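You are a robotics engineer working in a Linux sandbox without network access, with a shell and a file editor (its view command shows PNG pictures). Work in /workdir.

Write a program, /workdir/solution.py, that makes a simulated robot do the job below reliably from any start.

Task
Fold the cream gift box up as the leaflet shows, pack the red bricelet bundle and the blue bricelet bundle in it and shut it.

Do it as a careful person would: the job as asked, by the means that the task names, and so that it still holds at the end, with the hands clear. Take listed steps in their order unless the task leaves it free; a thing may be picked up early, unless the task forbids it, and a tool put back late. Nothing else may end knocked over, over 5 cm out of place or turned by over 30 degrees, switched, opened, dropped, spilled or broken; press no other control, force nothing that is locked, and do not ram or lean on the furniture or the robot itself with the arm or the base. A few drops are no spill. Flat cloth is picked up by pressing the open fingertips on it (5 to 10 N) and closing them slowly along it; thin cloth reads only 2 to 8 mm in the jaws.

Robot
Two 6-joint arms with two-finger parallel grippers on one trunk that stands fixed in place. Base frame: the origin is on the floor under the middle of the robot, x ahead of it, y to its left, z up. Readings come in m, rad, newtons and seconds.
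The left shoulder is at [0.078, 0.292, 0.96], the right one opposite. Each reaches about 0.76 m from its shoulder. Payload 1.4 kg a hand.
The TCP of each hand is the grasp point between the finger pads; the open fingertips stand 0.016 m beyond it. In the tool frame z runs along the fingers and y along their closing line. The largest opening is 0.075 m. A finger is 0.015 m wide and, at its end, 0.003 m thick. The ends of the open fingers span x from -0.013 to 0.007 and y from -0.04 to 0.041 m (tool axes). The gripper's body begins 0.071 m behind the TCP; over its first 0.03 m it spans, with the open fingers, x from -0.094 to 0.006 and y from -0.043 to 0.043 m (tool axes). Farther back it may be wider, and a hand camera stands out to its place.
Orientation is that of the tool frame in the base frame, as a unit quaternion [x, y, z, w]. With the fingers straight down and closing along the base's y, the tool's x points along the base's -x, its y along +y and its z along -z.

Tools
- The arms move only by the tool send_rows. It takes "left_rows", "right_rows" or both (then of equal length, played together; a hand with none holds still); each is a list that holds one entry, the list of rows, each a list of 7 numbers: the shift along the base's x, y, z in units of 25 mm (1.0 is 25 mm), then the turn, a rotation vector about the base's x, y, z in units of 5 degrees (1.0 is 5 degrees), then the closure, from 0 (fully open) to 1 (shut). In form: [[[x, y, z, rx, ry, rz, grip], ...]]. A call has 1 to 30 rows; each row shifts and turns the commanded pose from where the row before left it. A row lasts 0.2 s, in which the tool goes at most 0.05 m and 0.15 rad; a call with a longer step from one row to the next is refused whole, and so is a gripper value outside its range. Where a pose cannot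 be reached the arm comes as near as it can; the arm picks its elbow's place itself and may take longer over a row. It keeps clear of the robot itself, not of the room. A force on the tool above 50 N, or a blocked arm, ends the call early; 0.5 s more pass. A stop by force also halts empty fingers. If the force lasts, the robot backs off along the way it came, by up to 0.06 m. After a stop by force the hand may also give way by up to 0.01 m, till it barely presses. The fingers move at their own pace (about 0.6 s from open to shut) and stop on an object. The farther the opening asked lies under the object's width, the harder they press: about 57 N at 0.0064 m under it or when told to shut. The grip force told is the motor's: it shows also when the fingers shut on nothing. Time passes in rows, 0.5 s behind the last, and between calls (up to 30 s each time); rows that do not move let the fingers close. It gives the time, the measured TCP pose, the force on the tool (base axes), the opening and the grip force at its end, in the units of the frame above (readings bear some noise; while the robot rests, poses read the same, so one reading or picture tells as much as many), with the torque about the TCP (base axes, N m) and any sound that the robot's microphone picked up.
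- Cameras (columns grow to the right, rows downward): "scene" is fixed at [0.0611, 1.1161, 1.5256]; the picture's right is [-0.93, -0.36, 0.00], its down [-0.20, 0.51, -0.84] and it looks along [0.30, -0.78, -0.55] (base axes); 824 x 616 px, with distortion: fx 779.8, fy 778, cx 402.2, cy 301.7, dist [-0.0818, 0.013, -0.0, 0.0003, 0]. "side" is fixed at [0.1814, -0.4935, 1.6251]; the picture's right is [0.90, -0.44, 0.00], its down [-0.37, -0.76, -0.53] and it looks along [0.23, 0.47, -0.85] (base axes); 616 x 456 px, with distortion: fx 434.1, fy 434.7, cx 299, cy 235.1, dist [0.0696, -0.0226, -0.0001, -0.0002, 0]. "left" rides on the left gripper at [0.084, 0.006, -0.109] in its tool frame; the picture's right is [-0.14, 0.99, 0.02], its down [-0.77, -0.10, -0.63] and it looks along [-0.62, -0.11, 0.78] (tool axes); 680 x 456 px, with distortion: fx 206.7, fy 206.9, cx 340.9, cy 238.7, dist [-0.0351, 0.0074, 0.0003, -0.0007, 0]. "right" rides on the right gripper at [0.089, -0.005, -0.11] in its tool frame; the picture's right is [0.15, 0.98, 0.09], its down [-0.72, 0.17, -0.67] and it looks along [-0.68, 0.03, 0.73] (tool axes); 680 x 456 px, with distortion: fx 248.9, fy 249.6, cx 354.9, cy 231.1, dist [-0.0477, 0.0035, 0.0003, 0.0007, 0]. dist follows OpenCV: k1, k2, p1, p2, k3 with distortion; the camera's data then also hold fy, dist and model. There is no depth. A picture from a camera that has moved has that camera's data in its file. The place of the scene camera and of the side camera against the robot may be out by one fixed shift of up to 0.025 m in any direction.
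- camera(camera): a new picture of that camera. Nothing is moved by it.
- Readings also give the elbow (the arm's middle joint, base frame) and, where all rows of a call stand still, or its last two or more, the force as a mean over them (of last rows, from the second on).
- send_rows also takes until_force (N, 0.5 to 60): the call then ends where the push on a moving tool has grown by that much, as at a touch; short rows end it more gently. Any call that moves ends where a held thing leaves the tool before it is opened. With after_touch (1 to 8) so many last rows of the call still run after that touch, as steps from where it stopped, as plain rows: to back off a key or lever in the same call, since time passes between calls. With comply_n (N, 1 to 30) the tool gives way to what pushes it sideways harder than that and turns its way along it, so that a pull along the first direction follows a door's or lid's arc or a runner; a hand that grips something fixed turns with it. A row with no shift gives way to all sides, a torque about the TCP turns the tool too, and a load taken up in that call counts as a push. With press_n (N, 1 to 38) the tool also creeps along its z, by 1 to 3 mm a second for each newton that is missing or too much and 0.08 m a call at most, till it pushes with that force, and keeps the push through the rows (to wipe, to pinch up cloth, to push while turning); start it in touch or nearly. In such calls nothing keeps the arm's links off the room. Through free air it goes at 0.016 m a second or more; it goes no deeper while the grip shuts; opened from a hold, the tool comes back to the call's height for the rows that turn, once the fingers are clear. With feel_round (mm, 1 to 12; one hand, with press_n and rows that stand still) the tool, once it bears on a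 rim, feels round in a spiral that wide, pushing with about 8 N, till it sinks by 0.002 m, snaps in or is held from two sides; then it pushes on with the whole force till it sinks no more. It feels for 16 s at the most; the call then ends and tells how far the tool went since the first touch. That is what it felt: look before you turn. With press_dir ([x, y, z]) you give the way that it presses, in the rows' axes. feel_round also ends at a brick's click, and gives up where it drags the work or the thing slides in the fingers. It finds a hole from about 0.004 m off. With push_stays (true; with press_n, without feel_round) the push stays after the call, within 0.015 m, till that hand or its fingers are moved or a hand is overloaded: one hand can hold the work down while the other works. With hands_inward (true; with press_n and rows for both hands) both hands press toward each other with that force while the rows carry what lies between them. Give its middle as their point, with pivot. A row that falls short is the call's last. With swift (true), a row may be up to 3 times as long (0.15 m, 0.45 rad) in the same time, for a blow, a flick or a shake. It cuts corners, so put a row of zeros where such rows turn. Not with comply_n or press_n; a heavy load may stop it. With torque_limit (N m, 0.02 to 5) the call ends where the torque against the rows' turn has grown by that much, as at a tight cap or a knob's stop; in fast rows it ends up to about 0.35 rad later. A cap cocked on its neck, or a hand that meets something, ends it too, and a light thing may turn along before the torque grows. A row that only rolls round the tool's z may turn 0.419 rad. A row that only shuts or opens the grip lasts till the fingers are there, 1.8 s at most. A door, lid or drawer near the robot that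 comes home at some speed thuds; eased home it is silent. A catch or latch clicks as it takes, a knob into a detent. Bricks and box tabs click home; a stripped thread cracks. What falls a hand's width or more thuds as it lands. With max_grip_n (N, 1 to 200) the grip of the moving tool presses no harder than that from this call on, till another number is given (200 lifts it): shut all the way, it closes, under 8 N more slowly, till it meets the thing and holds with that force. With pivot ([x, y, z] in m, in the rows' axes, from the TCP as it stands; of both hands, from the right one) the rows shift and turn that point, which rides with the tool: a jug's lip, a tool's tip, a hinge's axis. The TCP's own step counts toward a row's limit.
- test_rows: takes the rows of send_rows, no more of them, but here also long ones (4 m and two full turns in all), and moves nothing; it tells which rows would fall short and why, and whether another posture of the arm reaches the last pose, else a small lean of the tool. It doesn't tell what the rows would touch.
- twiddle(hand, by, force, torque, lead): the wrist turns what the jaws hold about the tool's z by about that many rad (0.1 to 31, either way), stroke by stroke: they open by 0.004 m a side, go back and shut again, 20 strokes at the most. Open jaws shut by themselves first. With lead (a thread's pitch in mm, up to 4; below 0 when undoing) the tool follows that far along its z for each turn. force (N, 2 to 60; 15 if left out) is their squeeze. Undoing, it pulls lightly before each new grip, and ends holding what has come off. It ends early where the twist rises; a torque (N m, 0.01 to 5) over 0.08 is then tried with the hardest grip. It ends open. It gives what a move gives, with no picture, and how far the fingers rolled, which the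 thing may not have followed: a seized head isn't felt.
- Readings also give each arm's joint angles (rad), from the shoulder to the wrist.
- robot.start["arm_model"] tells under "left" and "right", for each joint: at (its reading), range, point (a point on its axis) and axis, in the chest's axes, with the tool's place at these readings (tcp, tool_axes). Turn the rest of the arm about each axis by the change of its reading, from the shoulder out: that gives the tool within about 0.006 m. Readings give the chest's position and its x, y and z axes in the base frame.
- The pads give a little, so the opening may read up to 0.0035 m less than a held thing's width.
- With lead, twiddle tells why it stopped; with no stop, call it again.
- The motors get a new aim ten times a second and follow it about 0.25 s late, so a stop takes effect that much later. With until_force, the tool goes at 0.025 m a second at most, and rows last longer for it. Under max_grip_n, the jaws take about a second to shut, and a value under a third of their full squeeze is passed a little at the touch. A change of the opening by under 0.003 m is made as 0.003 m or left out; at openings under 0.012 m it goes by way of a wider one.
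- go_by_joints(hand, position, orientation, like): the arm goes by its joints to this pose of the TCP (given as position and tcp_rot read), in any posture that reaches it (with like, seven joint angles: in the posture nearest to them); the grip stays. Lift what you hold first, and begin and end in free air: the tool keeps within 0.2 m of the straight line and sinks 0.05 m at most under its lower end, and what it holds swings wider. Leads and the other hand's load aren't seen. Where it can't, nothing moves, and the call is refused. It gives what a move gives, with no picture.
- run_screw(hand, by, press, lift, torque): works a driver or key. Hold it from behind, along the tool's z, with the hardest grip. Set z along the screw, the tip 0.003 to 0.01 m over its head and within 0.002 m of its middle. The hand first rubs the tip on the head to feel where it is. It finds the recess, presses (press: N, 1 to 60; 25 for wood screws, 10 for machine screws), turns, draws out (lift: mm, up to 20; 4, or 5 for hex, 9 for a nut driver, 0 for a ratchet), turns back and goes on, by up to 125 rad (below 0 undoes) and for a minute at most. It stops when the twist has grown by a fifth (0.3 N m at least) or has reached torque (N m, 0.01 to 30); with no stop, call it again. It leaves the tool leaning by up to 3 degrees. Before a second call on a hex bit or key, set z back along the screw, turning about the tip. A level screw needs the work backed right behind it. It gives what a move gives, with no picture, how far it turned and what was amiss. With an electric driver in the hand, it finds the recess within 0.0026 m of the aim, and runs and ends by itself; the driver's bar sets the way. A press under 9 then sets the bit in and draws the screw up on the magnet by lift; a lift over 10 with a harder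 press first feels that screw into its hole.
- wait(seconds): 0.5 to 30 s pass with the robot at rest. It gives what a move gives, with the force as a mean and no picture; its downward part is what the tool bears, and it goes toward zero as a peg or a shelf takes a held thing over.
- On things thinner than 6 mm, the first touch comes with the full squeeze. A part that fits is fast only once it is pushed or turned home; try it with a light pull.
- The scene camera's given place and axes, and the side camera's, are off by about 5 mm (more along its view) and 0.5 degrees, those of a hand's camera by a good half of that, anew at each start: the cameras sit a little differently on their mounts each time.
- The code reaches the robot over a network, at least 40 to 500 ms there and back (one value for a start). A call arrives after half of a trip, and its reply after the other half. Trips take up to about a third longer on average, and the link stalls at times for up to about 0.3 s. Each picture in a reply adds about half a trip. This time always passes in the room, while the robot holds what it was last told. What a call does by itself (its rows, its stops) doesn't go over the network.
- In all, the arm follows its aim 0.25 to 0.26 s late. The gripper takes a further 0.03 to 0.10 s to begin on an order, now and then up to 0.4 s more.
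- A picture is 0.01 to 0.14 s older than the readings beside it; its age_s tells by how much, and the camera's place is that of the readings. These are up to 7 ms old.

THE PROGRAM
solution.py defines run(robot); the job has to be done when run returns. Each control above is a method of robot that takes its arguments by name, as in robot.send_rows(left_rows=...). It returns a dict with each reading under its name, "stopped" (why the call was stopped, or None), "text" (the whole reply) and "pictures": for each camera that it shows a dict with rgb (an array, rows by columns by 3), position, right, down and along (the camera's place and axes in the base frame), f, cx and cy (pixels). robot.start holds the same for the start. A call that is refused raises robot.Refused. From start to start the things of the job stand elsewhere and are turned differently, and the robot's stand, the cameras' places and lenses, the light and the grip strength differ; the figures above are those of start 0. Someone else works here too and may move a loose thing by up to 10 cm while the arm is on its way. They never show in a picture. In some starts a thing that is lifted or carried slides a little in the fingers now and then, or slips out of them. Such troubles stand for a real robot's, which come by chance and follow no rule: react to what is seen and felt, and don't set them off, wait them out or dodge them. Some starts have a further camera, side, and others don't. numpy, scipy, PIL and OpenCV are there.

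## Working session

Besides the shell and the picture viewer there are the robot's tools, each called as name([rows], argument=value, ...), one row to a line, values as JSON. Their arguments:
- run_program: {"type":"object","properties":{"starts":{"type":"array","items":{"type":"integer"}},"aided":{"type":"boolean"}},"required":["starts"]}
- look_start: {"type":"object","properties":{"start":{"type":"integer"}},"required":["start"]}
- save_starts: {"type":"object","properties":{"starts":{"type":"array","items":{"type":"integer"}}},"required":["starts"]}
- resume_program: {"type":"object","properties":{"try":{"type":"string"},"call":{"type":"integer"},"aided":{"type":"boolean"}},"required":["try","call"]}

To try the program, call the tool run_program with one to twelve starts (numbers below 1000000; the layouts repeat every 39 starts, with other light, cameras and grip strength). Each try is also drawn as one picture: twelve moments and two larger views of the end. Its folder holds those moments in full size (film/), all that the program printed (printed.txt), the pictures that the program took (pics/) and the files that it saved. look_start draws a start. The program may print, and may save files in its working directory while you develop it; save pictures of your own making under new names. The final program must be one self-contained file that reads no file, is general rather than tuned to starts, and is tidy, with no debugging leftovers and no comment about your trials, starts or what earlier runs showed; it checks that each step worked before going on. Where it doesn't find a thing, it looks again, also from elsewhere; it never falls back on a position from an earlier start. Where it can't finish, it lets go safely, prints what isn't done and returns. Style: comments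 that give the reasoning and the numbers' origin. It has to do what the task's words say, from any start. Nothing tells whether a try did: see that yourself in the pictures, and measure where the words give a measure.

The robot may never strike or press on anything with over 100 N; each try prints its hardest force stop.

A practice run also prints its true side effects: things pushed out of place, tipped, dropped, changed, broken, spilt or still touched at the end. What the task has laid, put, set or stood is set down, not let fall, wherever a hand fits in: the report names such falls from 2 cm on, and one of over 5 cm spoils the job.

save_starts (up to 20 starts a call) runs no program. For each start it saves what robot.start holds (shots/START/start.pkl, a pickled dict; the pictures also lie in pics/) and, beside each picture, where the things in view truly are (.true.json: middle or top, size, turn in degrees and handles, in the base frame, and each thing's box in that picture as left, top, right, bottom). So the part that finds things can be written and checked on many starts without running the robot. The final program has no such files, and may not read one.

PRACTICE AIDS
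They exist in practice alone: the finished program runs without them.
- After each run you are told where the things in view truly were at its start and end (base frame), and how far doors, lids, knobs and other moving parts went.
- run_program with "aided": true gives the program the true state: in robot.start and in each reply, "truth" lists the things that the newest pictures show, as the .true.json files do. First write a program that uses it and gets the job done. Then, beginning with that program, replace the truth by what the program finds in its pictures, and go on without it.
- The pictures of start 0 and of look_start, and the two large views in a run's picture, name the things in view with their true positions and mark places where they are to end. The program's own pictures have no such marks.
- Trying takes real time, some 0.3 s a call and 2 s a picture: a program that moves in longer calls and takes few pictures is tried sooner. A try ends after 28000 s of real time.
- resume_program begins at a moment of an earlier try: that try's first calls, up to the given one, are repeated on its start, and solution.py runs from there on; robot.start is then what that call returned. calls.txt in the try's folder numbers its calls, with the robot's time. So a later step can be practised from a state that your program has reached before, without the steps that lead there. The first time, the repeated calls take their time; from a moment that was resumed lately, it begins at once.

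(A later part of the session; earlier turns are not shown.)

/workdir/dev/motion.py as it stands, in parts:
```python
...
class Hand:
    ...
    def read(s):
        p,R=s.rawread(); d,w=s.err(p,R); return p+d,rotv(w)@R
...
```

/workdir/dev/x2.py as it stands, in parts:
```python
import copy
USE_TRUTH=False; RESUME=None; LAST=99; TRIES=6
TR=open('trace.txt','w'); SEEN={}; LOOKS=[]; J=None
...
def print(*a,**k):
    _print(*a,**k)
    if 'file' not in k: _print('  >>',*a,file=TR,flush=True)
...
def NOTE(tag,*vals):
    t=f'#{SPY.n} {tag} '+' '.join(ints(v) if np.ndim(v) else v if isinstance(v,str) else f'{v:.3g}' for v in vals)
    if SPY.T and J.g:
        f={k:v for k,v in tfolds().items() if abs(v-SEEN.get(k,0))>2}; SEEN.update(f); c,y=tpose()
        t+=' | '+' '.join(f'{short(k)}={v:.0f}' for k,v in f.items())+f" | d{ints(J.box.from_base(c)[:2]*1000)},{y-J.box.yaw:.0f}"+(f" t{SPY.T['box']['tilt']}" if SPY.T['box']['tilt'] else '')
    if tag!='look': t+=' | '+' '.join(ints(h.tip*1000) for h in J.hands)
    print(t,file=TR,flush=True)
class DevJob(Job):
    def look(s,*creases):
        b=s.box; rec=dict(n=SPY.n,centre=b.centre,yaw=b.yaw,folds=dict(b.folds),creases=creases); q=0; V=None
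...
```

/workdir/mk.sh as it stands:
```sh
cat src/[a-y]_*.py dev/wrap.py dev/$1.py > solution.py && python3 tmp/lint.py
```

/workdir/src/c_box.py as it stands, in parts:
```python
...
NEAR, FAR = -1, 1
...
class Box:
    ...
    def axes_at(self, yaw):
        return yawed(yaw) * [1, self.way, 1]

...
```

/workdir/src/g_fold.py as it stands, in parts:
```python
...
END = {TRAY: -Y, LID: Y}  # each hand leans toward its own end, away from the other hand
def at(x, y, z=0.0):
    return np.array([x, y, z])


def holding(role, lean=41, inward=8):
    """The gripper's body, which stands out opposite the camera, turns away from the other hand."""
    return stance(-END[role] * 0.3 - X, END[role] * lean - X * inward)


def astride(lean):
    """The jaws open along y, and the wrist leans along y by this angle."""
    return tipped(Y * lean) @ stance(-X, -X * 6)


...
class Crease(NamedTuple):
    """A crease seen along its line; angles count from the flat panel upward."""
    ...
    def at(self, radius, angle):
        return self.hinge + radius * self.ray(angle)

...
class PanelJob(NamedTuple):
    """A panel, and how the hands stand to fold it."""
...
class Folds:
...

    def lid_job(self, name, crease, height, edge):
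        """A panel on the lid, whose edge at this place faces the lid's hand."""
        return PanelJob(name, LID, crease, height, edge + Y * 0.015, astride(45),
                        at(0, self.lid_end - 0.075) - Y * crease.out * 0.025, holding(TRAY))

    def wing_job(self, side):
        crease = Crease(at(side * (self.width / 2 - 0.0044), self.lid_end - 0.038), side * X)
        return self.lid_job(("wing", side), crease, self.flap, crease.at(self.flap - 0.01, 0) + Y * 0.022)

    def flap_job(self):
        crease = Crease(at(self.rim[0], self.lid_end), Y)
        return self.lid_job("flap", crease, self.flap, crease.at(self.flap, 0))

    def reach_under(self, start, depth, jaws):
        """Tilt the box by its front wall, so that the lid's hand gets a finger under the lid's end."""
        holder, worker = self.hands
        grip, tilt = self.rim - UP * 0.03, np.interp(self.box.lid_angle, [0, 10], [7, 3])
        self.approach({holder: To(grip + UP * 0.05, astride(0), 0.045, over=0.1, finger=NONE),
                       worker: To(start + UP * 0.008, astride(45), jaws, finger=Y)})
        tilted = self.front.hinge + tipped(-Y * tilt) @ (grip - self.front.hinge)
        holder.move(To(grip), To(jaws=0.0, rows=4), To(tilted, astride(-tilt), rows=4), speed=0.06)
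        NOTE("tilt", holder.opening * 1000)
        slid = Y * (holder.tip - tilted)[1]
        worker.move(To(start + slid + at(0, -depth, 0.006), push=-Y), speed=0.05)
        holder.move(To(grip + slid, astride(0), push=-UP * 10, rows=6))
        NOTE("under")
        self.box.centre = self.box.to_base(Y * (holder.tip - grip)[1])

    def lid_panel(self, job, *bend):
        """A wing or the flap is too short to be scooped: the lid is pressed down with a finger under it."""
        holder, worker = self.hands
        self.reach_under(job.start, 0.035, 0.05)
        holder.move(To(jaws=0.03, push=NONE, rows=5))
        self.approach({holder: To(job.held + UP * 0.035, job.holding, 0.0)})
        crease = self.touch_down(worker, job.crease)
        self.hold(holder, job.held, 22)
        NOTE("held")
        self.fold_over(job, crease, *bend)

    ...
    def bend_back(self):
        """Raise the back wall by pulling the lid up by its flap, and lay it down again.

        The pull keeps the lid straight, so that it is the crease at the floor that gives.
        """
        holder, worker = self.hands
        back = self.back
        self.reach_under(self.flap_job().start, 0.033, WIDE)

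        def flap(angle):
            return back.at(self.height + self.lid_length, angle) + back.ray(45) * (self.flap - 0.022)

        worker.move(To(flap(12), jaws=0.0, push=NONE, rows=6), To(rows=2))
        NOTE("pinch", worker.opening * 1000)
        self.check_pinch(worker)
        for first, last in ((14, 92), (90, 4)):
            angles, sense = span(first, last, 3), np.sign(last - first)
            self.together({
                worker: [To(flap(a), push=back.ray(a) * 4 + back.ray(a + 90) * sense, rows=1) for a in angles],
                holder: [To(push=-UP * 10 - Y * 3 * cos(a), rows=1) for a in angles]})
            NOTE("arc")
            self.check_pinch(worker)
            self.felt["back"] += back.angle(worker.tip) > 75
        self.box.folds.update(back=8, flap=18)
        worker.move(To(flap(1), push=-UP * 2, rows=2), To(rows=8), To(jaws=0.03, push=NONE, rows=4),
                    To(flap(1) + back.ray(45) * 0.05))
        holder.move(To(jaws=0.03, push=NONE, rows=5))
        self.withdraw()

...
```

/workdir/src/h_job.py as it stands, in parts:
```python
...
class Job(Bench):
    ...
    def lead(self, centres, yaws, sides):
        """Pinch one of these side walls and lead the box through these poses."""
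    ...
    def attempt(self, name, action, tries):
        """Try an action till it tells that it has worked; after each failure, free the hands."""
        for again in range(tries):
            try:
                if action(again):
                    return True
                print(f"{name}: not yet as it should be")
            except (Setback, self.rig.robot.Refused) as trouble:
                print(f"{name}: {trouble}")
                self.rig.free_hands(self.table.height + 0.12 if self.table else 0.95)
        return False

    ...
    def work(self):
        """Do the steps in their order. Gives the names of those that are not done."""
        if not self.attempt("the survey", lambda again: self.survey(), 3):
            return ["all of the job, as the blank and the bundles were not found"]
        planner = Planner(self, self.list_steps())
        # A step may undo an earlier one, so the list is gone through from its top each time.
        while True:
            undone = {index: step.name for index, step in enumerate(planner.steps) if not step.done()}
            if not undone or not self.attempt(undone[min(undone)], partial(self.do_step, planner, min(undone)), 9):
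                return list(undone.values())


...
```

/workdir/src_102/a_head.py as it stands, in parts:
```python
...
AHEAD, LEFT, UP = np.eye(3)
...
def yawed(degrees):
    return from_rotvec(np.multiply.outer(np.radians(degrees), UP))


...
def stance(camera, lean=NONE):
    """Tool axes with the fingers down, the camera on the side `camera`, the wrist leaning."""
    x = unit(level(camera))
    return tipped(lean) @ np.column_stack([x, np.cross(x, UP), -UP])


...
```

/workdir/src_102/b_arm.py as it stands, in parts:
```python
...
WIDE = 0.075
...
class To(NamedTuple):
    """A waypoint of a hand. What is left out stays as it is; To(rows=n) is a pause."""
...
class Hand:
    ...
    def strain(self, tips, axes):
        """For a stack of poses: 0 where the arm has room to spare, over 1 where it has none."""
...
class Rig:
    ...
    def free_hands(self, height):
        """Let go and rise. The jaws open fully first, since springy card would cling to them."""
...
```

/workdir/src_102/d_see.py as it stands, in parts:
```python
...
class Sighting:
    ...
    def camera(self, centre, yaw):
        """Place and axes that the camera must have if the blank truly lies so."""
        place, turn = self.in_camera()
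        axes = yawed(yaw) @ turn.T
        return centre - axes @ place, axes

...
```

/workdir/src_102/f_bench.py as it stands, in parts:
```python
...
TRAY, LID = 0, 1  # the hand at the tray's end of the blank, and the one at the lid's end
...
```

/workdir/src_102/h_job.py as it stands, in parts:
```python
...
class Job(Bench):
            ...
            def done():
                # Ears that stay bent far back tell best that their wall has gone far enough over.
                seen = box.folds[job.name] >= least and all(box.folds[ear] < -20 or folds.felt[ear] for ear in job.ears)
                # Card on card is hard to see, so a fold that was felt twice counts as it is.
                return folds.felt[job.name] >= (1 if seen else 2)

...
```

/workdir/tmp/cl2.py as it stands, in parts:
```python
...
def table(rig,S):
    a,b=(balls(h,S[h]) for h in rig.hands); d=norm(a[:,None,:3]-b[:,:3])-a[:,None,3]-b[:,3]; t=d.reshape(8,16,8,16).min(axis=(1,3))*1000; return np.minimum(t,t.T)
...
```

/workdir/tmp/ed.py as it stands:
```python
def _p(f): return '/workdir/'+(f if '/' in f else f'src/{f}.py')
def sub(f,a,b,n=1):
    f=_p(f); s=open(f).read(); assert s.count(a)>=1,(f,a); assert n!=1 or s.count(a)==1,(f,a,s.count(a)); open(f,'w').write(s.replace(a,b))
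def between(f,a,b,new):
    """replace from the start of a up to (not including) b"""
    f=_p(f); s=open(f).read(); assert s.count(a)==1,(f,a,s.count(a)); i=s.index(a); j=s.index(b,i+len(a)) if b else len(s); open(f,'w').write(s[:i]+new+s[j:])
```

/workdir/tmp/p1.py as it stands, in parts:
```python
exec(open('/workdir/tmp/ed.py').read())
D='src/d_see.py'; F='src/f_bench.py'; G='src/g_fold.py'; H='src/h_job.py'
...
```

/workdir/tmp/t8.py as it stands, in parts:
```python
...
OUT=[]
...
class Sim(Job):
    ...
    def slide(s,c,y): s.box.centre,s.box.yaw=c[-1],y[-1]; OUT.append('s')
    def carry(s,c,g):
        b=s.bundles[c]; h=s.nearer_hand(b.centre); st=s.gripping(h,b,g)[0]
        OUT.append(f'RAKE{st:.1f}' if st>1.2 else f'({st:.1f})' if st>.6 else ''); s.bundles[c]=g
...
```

```bash
cd /workdir && python3 - <<'E'
exec(open('/workdir/tmp/ed.py').read())
between('h_job','        # A step may undo an earlier one','\n\ndef run','''        steps = planner.steps
        # A step may undo an earlier one, so the list is gone through from its top each time.
        for _ in range(2 * len(steps)):
            index = next(index for index, step in enumerate(steps) if not step.done())
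            if not self.attempt(steps[index].name, partial(self.do_step, planner, index), 9):
                break
            if steps[-1].done():
                return []
        return [step.name for step in steps if not step.done()]
''')
sub('h_job','''                self.rig.free_hands(self.table.height + 0.12 if self.table else 0.95)
''','''                # While there is packing to do, nothing stands higher than 0.1 m; then the lid does.
                self.rig.free_hands(self.table.height + 0.12 if self.bundles else 1.0)
''')
sub('tmp/t8.py',"    def carry(","    def lead(s,c,y,sides):\n        b=s.box; T=b.axes_at(y); st=min(o.hand.strain(c+T@at(sd*b.width/2,0,b.height-.015),T@stance(cam*Y,END[r]*l)*[1,b.way,1]).max() for (r,o),sd,cam,l in product(enumerate(s.hands),sides,(1,-1),(0,15))); b.centre,b.yaw=c[-1],y[-1]; OUT.append('l'+(f'{st:.1f}' if st>.3 else ''))\n    def carry(")
E
sed -i "s/RESUME=None/RESUME='102_start18'/" dev/x2.py; sh mk.sh x2 | grep -v attr; cd tmp; python3 t8.py
```

```text
0 s.l.l..l......l..... | 1 s.A91l...l......l..... | 2 A163s.lA47.....l....l..... | 3 A154s!l.....l....l..... | 4 A92s.A93l..l.......l..ll... | 5 A113s.A52l.....l....l..... | 6 A98s.A252(0.8)l.....l....l..... | 7 sA283.l.....l....l..... | 8 s.A94l...l......l..... | 9 s.A88l.....l......... | 10 A91s.A91ll.....l......l... | 11 A123s.A91l.....l......... | 12 .l.....l......l..(0.9). | 13 .A92l...l......l..... | 14 .l.l....l....l...RAKE1.4.. | 15 A91s.A91l.....l....l..... | 16 A92s.A95ll..l.......l..... | 17 A385ss.l.....l....l..... | 18 A93s.A91l.....l......... | 19 A92s.A90l...l......l..... | 20 s.l.......l....l..(0.6). | 21 s.A91l.....l......... | 22 A67ss.A91ll.....l....l..... | 23 .A85l.....l......... | 24 A90s.A94l.A75l....l......l... | 25 A97s.A91l.....l....l.....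 | 26 A366.l...l......l..... | 27 A225s.A46l...l......l..... | 28 A68s.A95ll...l......l..... | 29 A87s.A93l.A77l....l....l..... | 30 A318ss.l.....l....l..... | 31 A89s.A92l.....l....l..... | 32 A137.A100l.....l...l...... | 33 .A70l.....l....l..... | 34 A105s.l.....l...l...ll... | 35 A161A90s.A39l.....l......... | 36 A90s.A91l...l......l..... | 37 s.l........l...l.RAKE4.5.. | 38 A146A94s.l........ll.ll..... | 
```

resume_program(try="102_start18", call=379, aided=true)

```text
start 18: the program ran to its end; ended at 1360 s after 242 calls; force stops 0; side effects: none; picture: runs/103_start18/film.png
truly, at the start (base frame, m): cream gift box middle [0.36, -0.004, 0.744], turned -11.0 degrees; bricelet bundle middle [0.384, 0.414, 0.755], turned -58.0 degrees; cream gift box inside top [0.36, -0.003, 0.745], turned -11.0 degrees; bricelet bundle middle [0.381, -0.304, 0.755], turned -8.0 degrees; cream gift box left back ear middle [0.28, 0.118, 0.744], turned to 0.0 degrees (shut 90.0, open 0.0); cream gift box back wall middle [0.379, 0.1, 0.744], turned to -0.0 degrees (shut 90.0, open 0.0); cream gift box left lid wing middle [0.309, 0.219, 0.744], turned to 0.0 degrees (shut 90.0, open 0.0); cream gift box front wall middle [0.34, -0.109, 0.744], turned to -0.0 degrees (shut 90.0, open 0.0); cream gift box wall top middle [0.335, -0.135, 0.744], turned to -0.0 degrees (shut 90.0, open 0.0); cream gift box inner wall middle [0.33, -0.161, 0.744], turned to -0.0 degrees (shut 90.0, open 0.0); cream gift box lid middle [0.398, 0.199, 0.744], turned to 0.0 degrees (shut 90.0, open 0.0); cream gift box left side middle [0.26, 0.015, 0.744], turned to 0.0 degrees (shut 90.0, open 0.0); cream gift box left front ear middle [0.24, -0.091, 0.744], turned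 to -0.0 degrees (shut 90.0, open 0.0); cream gift box right front ear middle [0.44, -0.129, 0.744], turned to -0.0 degrees (shut 90.0, open 0.0); cream gift box right back ear middle [0.479, 0.08, 0.744], turned to 0.0 degrees (shut 90.0, open 0.0); cream gift box right side middle [0.46, -0.023, 0.744], turned to 0.0 degrees (shut 90.0, open 0.0)
truly, at the end (base frame, m): cream gift box middle [0.443, -0.006, 0.744], turned -11.0 degrees; bricelet bundle middle [0.384, 0.414, 0.755], turned -58.0 degrees; cream gift box inside top [0.443, -0.004, 0.745], turned -11.0 degrees; bricelet bundle middle [0.292, -0.542, 0.755], turned -14.0 degrees; cream gift box wall top middle [0.427, -0.084, 0.791], turned to 90.6 degrees (shut 90.0, open 0.0); cream gift box lid middle [0.482, 0.19, 0.785], turned to 6.0 degrees (shut 90.0, open 0.0); cream gift box lid flap middle [0.499, 0.275, 0.825], turned to 17.6 degrees (shut 90.0, open 0.0); cream gift box front wall middle [0.427, -0.087, 0.768], turned to 89.4 degrees (shut 90.0, open 0.0); cream gift box inner wall middle [0.428, -0.08, 0.768], turned to 88.6 degrees (shut 90.0, open 0.0); cream gift box left lid wing middle [0.392, 0.211, 0.786], turned to 0.1 degrees (shut 90.0, open 0.0); cream gift box left front ear middle [0.378, -0.074, 0.767], turned to 89.6 degrees (shut 90.0, open 0.0); cream gift box right lid wing middle [0.572, 0.175, 0.786], turned to 0.1 degrees (shut 90.0, open 0.0); cream gift box back wall middle [0.463, 0.097, 0.75], turned to 15.4 degrees (shut 90.0, open 0.0); cream gift box left back ear middle [0.407, 0.08, 0.767], turned to 93.0 degrees (shut 90.0, open 0.0); cream gift box left side middle [0.366, 0.009, 0.768], turned to 90.3 degrees (shut 90.0, open 0.0); cream gift box right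 side middle [0.519, -0.021, 0.768], turned to 90.3 degrees (shut 90.0, open 0.0)
truly, parts that move: cream gift box left back ear turns from 90 (shut) to 0 (open) degrees: 0 at the start, -78.6 to 165 on the way, 93 at the end; cream gift box back wall turns from 90 (shut) to 0 (open) degrees: -0 at the start, -3 to 22.4 on the way, 15.4 at the end; cream gift box left lid wing turns from 90 (shut) to 0 (open) degrees: 0 at the start, 0 to 0.1 on the way, 0.1 at the end; cream gift box front wall turns from 90 (shut) to 0 (open) degrees: -0 at the start, -0 to 90.8 on the way, 89.4 at the end; cream gift box wall top turns from 90 (shut) to 0 (open) degrees: -0 at the start, -0 to 98.5 on the way, 90.6 at the end; cream gift box inner wall turns from 90 (shut) to 0 (open) degrees: -0 at the start, -0 to 116.5 on the way, 88.6 at the end; cream gift box lid turns from 90 (shut) to 0 (open) degrees: 0 at the start, -1.7 to 20.5 on the way, 6 at the end; cream gift box left side turns from 90 (shut) to 0 (open) degrees: 0 at the start, 0 to 160.7 on the way, 90.3 at the end
the lid's near wing in: not yet as it should be
the lid's near wing in: not yet as it should be
the lid's near wing in: not yet as it should be
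the lid's near wing in: not yet as it should be
the lid's near wing in: not yet as it should be
the lid's near wing in: not yet as it should be
STOP at 9
```

```bash
cd /workdir && head -32 runs/103_start18/trace.txt | cut -c1-150; grep -E "tilt|under|held" runs/103_start18/trace.txt | tail -12 | cut -c1-120;  python3 tmp/lv2.py 103_start18 380 387 | cut -c1-170
```

```text
== 8 the back wall up #379
#382 tilt 8.7 | front=90 rim=80 inner=100 nW=90 nFE=90 nBE=93 fW=90 fFE=90 fBE=92 | d-3,-3,-0 t6 | -8,-84,16 -6,337,6
#384 under  | lid=3 | d-2,-7,-0 | -10,-85,13 -8,298,5
#385 pinch 3.5 | lid=8 flap=23 | d-2,0,-0 | -10,-79,13 -4,285,55
#386 arc  | flap=-48 | d-2,7,-0 t3 | -9,-72,13 -4,86,214
#387 arc  | lid=0 flap=41 | d-1,8,-0 | -8,-74,14 -5,299,21
#399 moved 0,0 | back=9 flap=18 | d-2,0,-1 | -63,-496,172 -122,483,203
#399 look q0.46 390,-72,-4 back~6 lid~3 flap~14 |  | d-2,0,-1
== 9 the lid's near wing in #399
#402 led 0,2,0 0 |  | d-7,54,-2 | -86,55,33 -122,483,203
#409 look q0.46 387,-19,-5 |  | d0,1,-0
#412 tilt 8.7 |  | d2,-3,1 t2 | -8,-83,15 -102,283,5
#414 under  | back=14 | d1,-8,-0 | -10,-87,13 -101,243,5
#417 down  |  | d1,0,-0 | 0,211,35 -105,250,-2
#418 held  | lid=11 flap=30 | d11,8,2 t12 | -6,212,1 -104,250,-2
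#432 pressed 183 0.706 | back=11 | d0,8,-10 t11 | 25,212,4 -50,264,-3
#440 look q0.45 398,-17,-6 back~12 lid~9 flap~12 nG~2 | back=15 lid=5 flap=18 | d0,2,1
  >> the lid's near wing in: not yet as it should be
#446 look q0.45 399,-15,-6 back~12 lid~9 flap~14 nG~2 |  | d-1,0,0
#449 tilt 8.7 | back=6 | d-3,-4,0 t1 | -9,-84,15 -101,283,4
#451 under  | rim=84 inner=97 back=10 | d-3,-10,-1 t1 | -12,-89,7 -101,241,4
#454 down  |  | d-3,0,-1 | 0,211,35 -103,251,-2
#455 held  | lid=12 flap=29 | d4,7,1 t10 | -5,211,1 -103,251,-2
#467 pressed 183 0.639 |  | d-5,8,-11 t11 | 25,211,3 -50,264,-3
#475 look q0.45 405,-14,-7 back~12 lid~9 flap~16 nG~2 | back=15 lid=6 flap=18 | d0,1,-0
  >> the lid's near wing in: not yet as it should be
#481 look q0.45 405,-12,-7 back~12 lid~9 flap~16 nG~2 |  | d0,-1,-0
#484 tilt 8.7 | back=7 | d0,-4,-0 | -9,-83,15 -101,284,5
#486 under  | rim=86 inner=94 back=10 | d0,-10,-0 t1 | -11,-89,7 -102,242,5
#489 down  |  | d0,-1,-0 | 1,210,36 -103,251,-2
#490 held  | lid=11 flap=30 | d10,6,2 t10 | -4,211,2 -102,251,-2
#502 pressed 183 0.773 |  | d-1,8,-10 t11 | 26,212,3 -48,266,-3
#484 tilt 8.7 | back=7 | d0,-4,-0 | -9,-83,15 -101,284,5
#486 under  | rim=86 inner=94 back=10 | d0,-10,-0 t1 | -11,-89,7 -102,242,5
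#490 held  | lid=11 flap=30 | d10,6,2 t10 | -4,211,2 -102,251,-2
#519 tilt 8.7 | back=7 | d-2,-3,-0 t1 | -9,-83,14 -102,283,6
#521 under  | rim=89 inner=92 back=10 | d-1,-9,-0 t1 | -10,-87,8 -100,243,5
#525 held  | lid=12 flap=29 | d10,7,2 t10 | -5,213,3 -103,250,-3
#555 tilt 8.7 | back=7 | d-2,-3,-0 t1 | -8,-82,15 -100,285,6
#557 under  | back=9 | d-2,-9,-1 t1 | -11,-87,7 -101,243,5
#561 held  | lid=12 flap=30 | d10,7,2 t10 | -4,212,2 -101,251,-2
#594 tilt 8.7 | back=7 | d-2,-3,-1 t1 | -8,-83,14 -100,284,5
#596 under  | rim=92 inner=89 back=10 | d-2,-9,-1 t1 | -11,-87,7 -101,242,6
#600 held  | lid=12 flap=30 | d5,6,1 t10 | -5,211,2 -102,251,-2
#380 t859 box 0,0,0 |r -91,-531,171 -38,-477,171 w75 F-3,1,-1 |l -4,283,59 -4,336,6 w75 F0,2,2 | lbe=93 rbe=92 ls=90 rs=90 iw=99 wt=80 
#381 t863 box 0,0,0 |r -3,-100,67 -4,-56,67 w44 F0,0,2 |l -4,283,59 -4,336,6 w75 F1,1,3 | fw=90 lfe=90 rfe=90 
#382 t868 box 0,-4,0 t6 |r -5,-81,16 w9 F4,2,-2 |l -4,287,59 -4,340,6 w75 F0,1,2 |  
#383 t869 box 0,-4,0 t6 |r -5,-81,16 w9 F3,3,-2 |l -5,249,59 -5,301,5 w75 F3,2,-3 |  
#384 t871 box 0,-8,0 |r -8,-78,13 w9 F-6,-5,7 |l -6,253,59 -6,305,5 w75 F4,2,-2 | l=3 
#385 t874 box 0,-7,0 |r -7,-79,13 w9 F-4,-2,8 |l -3,285,55 w4 F0,-3,-3 | lf=23 l=8 
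#386 t880 box 1,0,0 t3 |r -7,-80,13 w9 F0,-2,7 |l -3,78,214 w2 F-10,3,-6 | lf=-48 wt=82 
#387 t886 box 2,1,0 |r -7,-83,14 w9 F1,3,7 |l -5,291,21 w2 F-1,-4,3 | lf=41 l=0 wt=80 
```

```bash
cd /workdir && python3 tmp/lv2.py 103_start18 410 424 | cut -c1-150; ls runs/103_start18/film; cat dev/x*.py | grep -n "def snap\|def shot" ; ls dev
```

```text
#410 t941 box 0,0,0 |r 1,-93,141 w0 F2,2,0 |l -103,247,41 -103,282,5 w50 F0,0,2 | lf=18 l=-2 bw=9 lbe=93 rbe=92 ls=90 rs=90 iw=99 wt=80 fw=90 lfe=90 r
#411 t943 box 0,0,0 |r -8,-102,68 -8,-57,67 w45 F1,0,3 |l -103,247,41 -103,282,5 w50 F0,0,1 |  
#412 t947 box 1,-4,1 t2 |r -11,-80,15 w9 F4,3,-2 |l -100,252,41 -99,288,5 w50 F0,1,1 |  
#413 t948 box 1,-4,0 t2 |r -9,-80,15 w9 F4,3,-2 |l -104,211,41 -104,246,5 w50 F2,3,-2 |  
#414 t950 box 1,-9,0 |r -11,-79,13 w9 F-5,-6,8 |l -103,216,41 -103,251,5 w50 F3,2,-2 | bw=14 
#415 t952 box 1,-9,0 |r -9,-90,15 -9,-61,14 w30 F-1,-1,0 |l -103,216,41 -103,251,5 w50 F3,3,-3 |  
#416 t956 box 1,-9,0 |r -1,212,36 w0 F2,2,1 |l -103,216,41 -103,251,5 w50 F3,2,-3 |  
#417 t958 box 1,-9,0 |r -2,211,35 w0 F1,0,1 |l -105,215,34 -107,250,-2 w49 F-2,1,12 |  
#418 t962 box 11,-1,2 t12 |r -11,204,1 w0 F-1,-1,24 |l -107,211,34 -108,246,-2 w50 F-1,1,10 | lf=30 l=11 bw=12 
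#419 t964 box 11,-1,2 t12 |r -11,204,1 w0 F0,-1,24 |l -104,209,36 -106,245,-1 w51 F1,7,-10 |  
#420 t965 box 11,-1,2 t12 |r -11,204,1 w0 F0,-1,24 |l -104,209,36 -106,245,0 w51 F-1,6,-13 |  
#421 t967 box 11,-1,2 t12 |r -11,204,1 w0 F0,-1,25 |l -104,209,36 -106,245,0 w51 F-4,6,-12 |  
#422 t968 box 11,-1,2 t12 |r -11,205,2 w0 F1,-1,23 |l -103,209,36 -105,245,0 w51 F-7,3,-11 | lf=31 
#423 t969 box 11,-1,2 t12 |r -11,205,2 w0 F1,0,24 |l -103,209,36 -105,245,0 w51 F-4,5,-16 |  
#424 t971 box 10,-1,2 t12 |r -10,205,2 w0 F0,0,24 |l -101,209,37 -102,245,1 w51 F-4,5,-15 |  
00_0s.png
01_45s.png
02_96s.png
03_164s.png
04_231s.png
05_330s.png
06_460s.png
07_633s.png
08_822s.png
09_1019s.png
10_1194s.png
11_1360s.png
cal.py
e1.py
e10.py
e11.py
e12.py
e13.py
e14.py
e2.py
e3.py
e4.py
e5.py
e6.py
e7.py
e8.py
e9.py
ik.py
motion.py
ops.py
wrap.py
x1.py
x2.py
x3.py
x4.py
x5.py
x6.py
```

```bash
cd /workdir && python3 - <<'E'
exec(open('/workdir/tmp/ed.py').read())
sub('dev/x2.py',"    print(t,file=TR,flush=True)\n","    print(t,file=TR,flush=True)\n    if tag in SNAP: [cv2.imwrite(f'snap_{tag}{SPY.n}_{c}.png',SPY.r.camera(camera=c)['pictures'][c]['rgb'][...,::-1]) for c in SNAP[tag]]\n")
sub('dev/x2.py',"TRIES=6","TRIES=1; SNAP={'held':['scene','left','right']}")
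sub('dev/x2.py',"102_start18","103_start18")
E
sh mk.sh x2 | grep -v attr
```

```text
(no output)
```

resume_program(try="103_start18", call=399, aided=true)

```text
start 18: the program ran to its end; ended at 1003 s after 44 calls; force stops 0; side effects: none; picture: runs/104_start18/film.png
truly, at the start (base frame, m): cream gift box middle [0.36, -0.004, 0.744], turned -11.0 degrees; bricelet bundle middle [0.384, 0.414, 0.755], turned -58.0 degrees; cream gift box inside top [0.36, -0.003, 0.745], turned -11.0 degrees; bricelet bundle middle [0.381, -0.304, 0.755], turned -8.0 degrees; cream gift box left back ear middle [0.28, 0.118, 0.744], turned to 0.0 degrees (shut 90.0, open 0.0); cream gift box back wall middle [0.379, 0.1, 0.744], turned to -0.0 degrees (shut 90.0, open 0.0); cream gift box left lid wing middle [0.309, 0.219, 0.744], turned to 0.0 degrees (shut 90.0, open 0.0); cream gift box front wall middle [0.34, -0.109, 0.744], turned to -0.0 degrees (shut 90.0, open 0.0); cream gift box wall top middle [0.335, -0.135, 0.744], turned to -0.0 degrees (shut 90.0, open 0.0); cream gift box inner wall middle [0.33, -0.161, 0.744], turned to -0.0 degrees (shut 90.0, open 0.0); cream gift box lid middle [0.398, 0.199, 0.744], turned to 0.0 degrees (shut 90.0, open 0.0); cream gift box left side middle [0.26, 0.015, 0.744], turned to 0.0 degrees (shut 90.0, open 0.0); cream gift box left front ear middle [0.24, -0.091, 0.744], turned to -0.0 degrees (shut 90.0, open 0.0); cream gift box right front ear middle [0.44, -0.129, 0.744], turned to -0.0 degrees (shut 90.0, open 0.0); cream gift box right back ear middle [0.479, 0.08, 0.744], turned to 0.0 degrees (shut 90.0, open 0.0); cream gift box right side middle [0.46, -0.023, 0.744], turned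 to 0.0 degrees (shut 90.0, open 0.0)
truly, at the end (base frame, m): cream gift box middle [0.404, -0.01, 0.744], turned -6.0 degrees; bricelet bundle middle [0.384, 0.414, 0.755], turned -58.0 degrees; cream gift box inside top [0.404, -0.008, 0.745], turned -6.0 degrees; bricelet bundle middle [0.292, -0.542, 0.755], turned -14.0 degrees; cream gift box wall top middle [0.395, -0.089, 0.791], turned to 80.2 degrees (shut 90.0, open 0.0); cream gift box lid middle [0.426, 0.189, 0.783], turned to 5.2 degrees (shut 90.0, open 0.0); cream gift box lid flap middle [0.435, 0.276, 0.821], turned to 17.6 degrees (shut 90.0, open 0.0); cream gift box front wall middle [0.395, -0.092, 0.768], turned to 89.5 degrees (shut 90.0, open 0.0); cream gift box inner wall middle [0.396, -0.085, 0.769], turned to 98.8 degrees (shut 90.0, open 0.0); cream gift box left lid wing middle [0.335, 0.202, 0.784], turned to 0.1 degrees (shut 90.0, open 0.0); cream gift box right lid wing middle [0.517, 0.182, 0.784], turned to 0.1 degrees (shut 90.0, open 0.0); cream gift box back wall middle [0.415, 0.095, 0.75], turned to 14.9 degrees (shut 90.0, open 0.0); cream gift box left back ear middle [0.361, 0.073, 0.767], turned to 93.2 degrees (shut 90.0, open 0.0); cream gift box left side middle [0.326, -0.001, 0.768], turned to 90.3 degrees (shut 90.0, open 0.0); cream gift box right back ear middle [0.464, 0.062, 0.767], turned to 92.3 degrees (shut 90.0, open 0.0); cream gift box right side middle [0.481, -0.019, 0.768], turned to 90.3 degrees (shut 90.0, open 0.0)
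truly, parts that move: cream gift box left back ear turns from 90 (shut) to 0 (open) degrees: 0 at the start, 0 to 93.3 on the way, 93.2 at the end; cream gift box back wall turns from 90 (shut) to 0 (open) degrees: -0 at the start, -1.4 to 84.7 on the way, 14.9 at the end; cream gift box left lid wing turns from 90 (shut) to 0 (open) degrees: 0 at the start, 0 to 0.1 on the way, 0.1 at the end; cream gift box front wall turns from 90 (shut) to 0 (open) degrees: -0 at the start, -0 to 90.5 on the way, 89.5 at the end; cream gift box wall top turns from 90 (shut) to 0 (open) degrees: -0 at the start, -0 to 82 on the way, 80.2 at the end; cream gift box inner wall turns from 90 (shut) to 0 (open) degrees: -0 at the start, -0 to 100.5 on the way, 98.8 at the end; cream gift box lid turns from 90 (shut) to 0 (open) degrees: 0 at the start, -1.7 to 20.5 on the way, 5.2 at the end; cream gift box left side turns from 90 (shut) to 0 (open) degrees: 0 at the start, 0 to 90.4 on the way, 90.3 at the end
the lid's near wing in: not yet as it should be
STOP at 9
```

```bash
cd /workdir && ls runs/104*/snap*; python3 - <<'E'
import cv2,glob,numpy as np
f={x.split('_')[-1][:-4]:cv2.imread(x) for x in glob.glob('/workdir/runs/104*/snap*')}
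a=cv2.resize(f['scene'][150:454,170:623],(680,456),interpolation=cv2.INTER_CUBIC)
cv2.imwrite('/workdir/tmp/m.png',np.vstack([np.hstack([f['left'],f['right']]),np.hstack([a,a*0])]))
E
```

```text
runs/104_start18/snap_held418_left.png
runs/104_start18/snap_held418_right.png
runs/104_start18/snap_held418_scene.png
```

View /workdir/tmp/m.png

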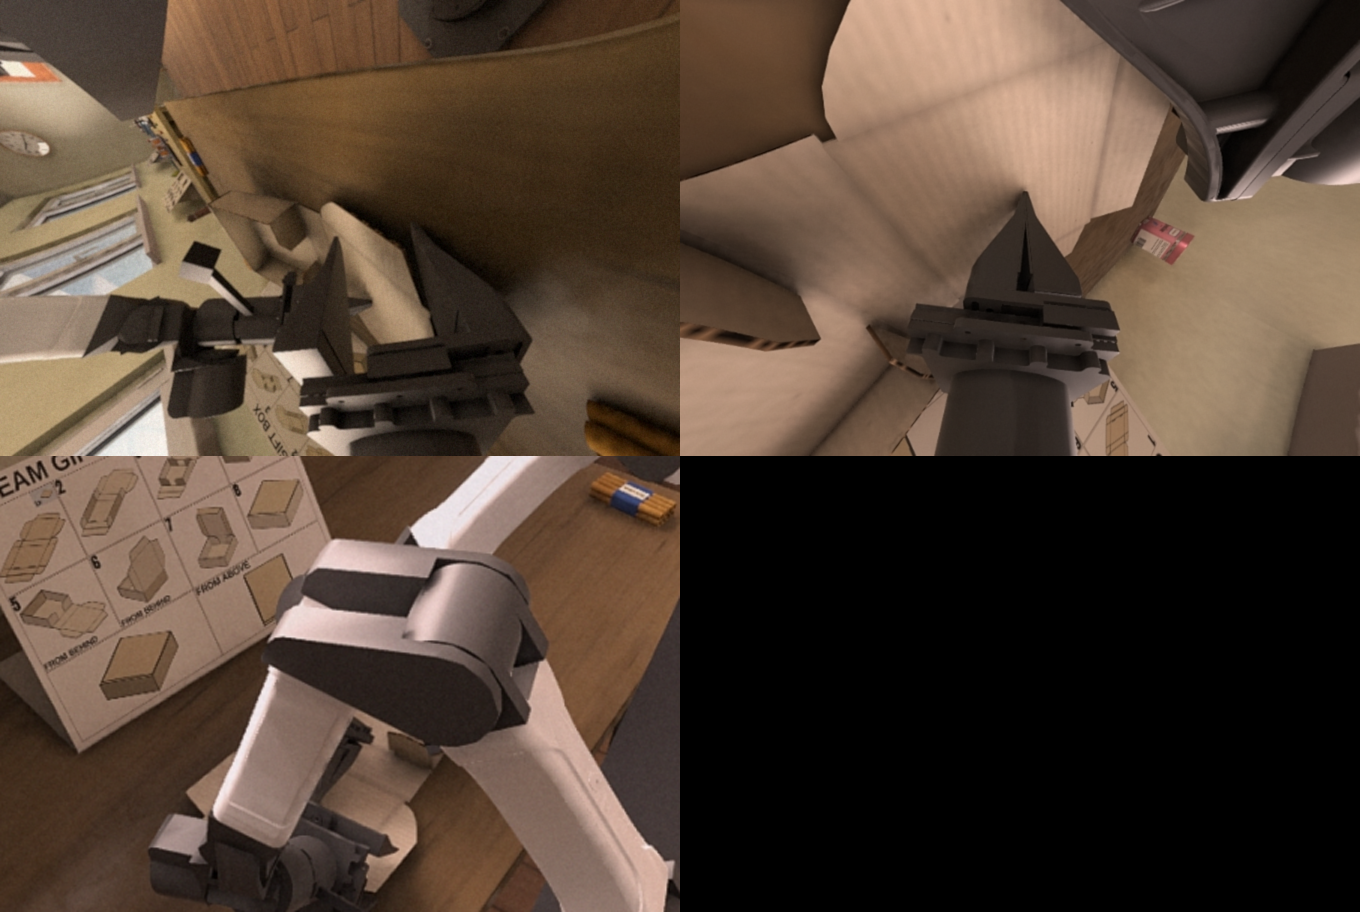

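```bash
cd /workdir && python3 - <<'E'
exec(open('/workdir/tmp/ed.py').read())
between('g_fold','    def lid_job','    def reach_under','''    def wing_job(self, side):
        """The fingers widen away from the camera: at the near wing they turn that side off the lid."""
        crease = Crease(at(side * (self.width / 2 - 0.0044), self.lid_end - 0.038), side * X)
        return PanelJob(("wing", side), LID, crease, self.flap, crease.at(self.flap - 0.01, 0) + Y * 0.036,
                        yawed(30 if side == NEAR else 0) @ astride(45), at(0, self.lid_end - 0.085), holding(TRAY))

    def flap_job(self):
        crease = Crease(at(self.rim[0], self.lid_end), Y)
        return PanelJob("flap", LID, crease, self.flap, crease.at(self.flap + 0.018, 0), astride(45),
                        at(0, self.lid_start + 0.06), astride(-28))

''')
sub('g_fold','start, depth, jaws):','start):')
sub('g_fold','def reach_under(self, start)','def reach_under(self, job)')
sub('g_fold','To(start + UP * 0.008, astride(45), jaws, finger=Y)','To(job.start + UP * 0.008, job.axes, WIDE, finger=Y)')
sub('g_fold','To(start + slid + at(0, -depth, 0.006)','To(job.start + slid + at(0, -0.036, 0.006)')
sub('g_fold','reach_under(job.start, 0.035, 0.05)','reach_under(job)')
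sub('g_fold','reach_under(self.flap_job().start, 0.033, WIDE)','reach_under(self.flap_job())')
sub('g_fold',"gets a finger under the lid's end","gets a finger under this panel")
sub('dev/x2.py',"['scene','left','right']","['left']")
E
sh mk.sh x2 | grep -v attr; cd tmp; python3 t8.py
```

```text
0 s.l.l..l......l..... | 1 s.A91l.....l....l..... | 2 A163s.lA47.....l....l..... | 3 A154s!l.....l..A96..l..... | 4 A92s.A93l...l......l..ll... | 5 A171s.l........lA70.A29l..l... | 6 A98s.A252(0.8)l.....l....l..... | 7 sA283.l.....l....l..... | 8 s.A90l.....l....l.A90.... | 9 s.A88l.....l....l..... | 10 A91s.A91ll.....l....l..... | 11 A93s.A91l.....l....l..... | 12 .l.....A108(0.9)l....l..... | 13 .A92l.....l....l..... | 14 .l.l....l....l...RAKE1.4.. | 15 A91s.A91l.....l....l..... | 16 A92s.A95ll.....l....l..... | 17 A385ss.l.....l....l..... | 18 A93s.A91l.....l....l..... | 19 A92s.A90l.....l....l..... | 20 s.l........A90l.l....(0.6). | 21 s.A91l.....l....l..... | 22 A67ss.A91ll.....l....l..... | 23 .A85l.....l....l..... | 24 A90s.A94l.A75l....l......l... | 25 A97s.A91l.....l....l..... | 26 A366.l.....l....l..... | 27 A276s.l.....l....l..... | 28 A68s.A95ll.....l....l..... | 29 A87s.A93l.A77l....l....l..ll... | 30 A318ss.l.....l....l..... | 31 A89s.A92l.....l....l..... | 32 A126.A100l.....l....l..... | 33 .A70l.....l....l..... | 34 A105s.l.....l....l..ll... | 35 A161A90s.l........l,l..... | 36 A90s.A91l.....l....l..... | 37 s.l........l...l.RAKE4.5.. | 38 A149A94s.l........A76ll.ll..... | 
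```

resume_program(try="103_start18", call=399, aided=true)

```text
start 18: the program ran to its end; ended at 1020 s after 48 calls; force stops 0; side effects: none; picture: runs/105_start18/film.png
truly, at the start (base frame, m): cream gift box middle [0.36, -0.004, 0.744], turned -11.0 degrees; bricelet bundle middle [0.384, 0.414, 0.755], turned -58.0 degrees; cream gift box inside top [0.36, -0.003, 0.745], turned -11.0 degrees; bricelet bundle middle [0.381, -0.304, 0.755], turned -8.0 degrees; cream gift box left back ear middle [0.28, 0.118, 0.744], turned to 0.0 degrees (shut 90.0, open 0.0); cream gift box back wall middle [0.379, 0.1, 0.744], turned to -0.0 degrees (shut 90.0, open 0.0); cream gift box left lid wing middle [0.309, 0.219, 0.744], turned to 0.0 degrees (shut 90.0, open 0.0); cream gift box front wall middle [0.34, -0.109, 0.744], turned to -0.0 degrees (shut 90.0, open 0.0); cream gift box wall top middle [0.335, -0.135, 0.744], turned to -0.0 degrees (shut 90.0, open 0.0); cream gift box inner wall middle [0.33, -0.161, 0.744], turned to -0.0 degrees (shut 90.0, open 0.0); cream gift box lid middle [0.398, 0.199, 0.744], turned to 0.0 degrees (shut 90.0, open 0.0); cream gift box left side middle [0.26, 0.015, 0.744], turned to 0.0 degrees (shut 90.0, open 0.0); cream gift box left front ear middle [0.24, -0.091, 0.744], turned to -0.0 degrees (shut 90.0, open 0.0); cream gift box right front ear middle [0.44, -0.129, 0.744], turned to -0.0 degrees (shut 90.0, open 0.0); cream gift box right back ear middle [0.479, 0.08, 0.744], turned to 0.0 degrees (shut 90.0, open 0.0); cream gift box right side middle [0.46, -0.023, 0.744], turned to 0.0 degrees (shut 90.0, open 0.0)
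truly, at the end (base frame, m): cream gift box middle [0.449, -0.066, 0.744], turned -9.0 degrees; bricelet bundle middle [0.384, 0.414, 0.755], turned -58.0 degrees; cream gift box inside top [0.45, -0.064, 0.745], turned -9.0 degrees; bricelet bundle middle [0.292, -0.542, 0.755], turned -14.0 degrees; cream gift box lid flap middle [0.494, 0.229, 0.783], turned to 17.5 degrees (shut 90.0, open 0.0); cream gift box left lid wing middle [0.39, 0.153, 0.767], turned to 11.6 degrees (shut 90.0, open 0.0); cream gift box lid middle [0.48, 0.137, 0.763], turned to -1.0 degrees (shut 90.0, open 0.0); cream gift box right lid wing middle [0.571, 0.126, 0.764], turned to 1.4 degrees (shut 90.0, open 0.0)
truly, parts that move: cream gift box left back ear turns from 90 (shut) to 0 (open) degrees: 0 at the start, 0 to 93.3 on the way, 93.2 at the end; cream gift box back wall turns from 90 (shut) to 0 (open) degrees: -0 at the start, -0 to 10.6 on the way, 9.6 at the end; cream gift box left lid wing turns from 90 (shut) to 0 (open) degrees: 0 at the start, 0 to 27.3 on the way, 11.6 at the end; cream gift box front wall turns from 90 (shut) to 0 (open) degrees: -0 at the start, -0 to 90.5 on the way, 89.5 at the end; cream gift box wall top turns from 90 (shut) to 0 (open) degrees: -0 at the start, -0 to 80.9 on the way, 80.5 at the end; cream gift box inner wall turns from 90 (shut) to 0 (open) degrees: -0 at the start, -0 to 100.1 on the way, 98.5 at the end; cream gift box lid turns from 90 (shut) to 0 (open) degrees: 0 at the start, -1.8 to 3.4 on the way, -1 at the end; cream gift box left side turns from 90 (shut) to 0 (open) degrees: 0 at the start, 0 to 90.4 on the way, 90.3 at the end
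the lid's near wing in: not yet as it should be
STOP at 9
```

```bash
cd /workdir && grep -vE "bend|moved" runs/105_start18/trace.txt | head -50 | cut -c1-130
```

```text
== 9 the lid's near wing in #399
#402 led 1,0,1 0 | front=90 rim=80 inner=99 back=9 flap=18 nW=90 nFE=90 nBE=93 fW=90 fFE=90 fBE=92 | d54,17,-1 | -24,17,33 -122,48
#412 look q0.45 444,-59,-5 |  | d1,1,1
#415 tilt 8.7 |  | d2,-1,-0 t3 | -8,-82,16 -100,280,5
#417 under  |  | d0,-7,-0 | -10,-85,14 -102,240,2
#420 down  |  | d0,-2,-0 | 2,200,36 -102,247,-4
#421 held  | nG=13 fG=2 | d9,3,2 t9 | -3,197,-8 -102,247,-4
#435 pressed 183 0.603 | nG=27 | d-12,2,-12 t9 | 21,196,-10 -53,265,-5
#446 look q0.46 443,-73,-9 back~9 lid~0 flap~12 nG~10 |  | d-3,1,-1
  >> the lid's near wing in: not yet as it should be
  >> STOP at 9
```

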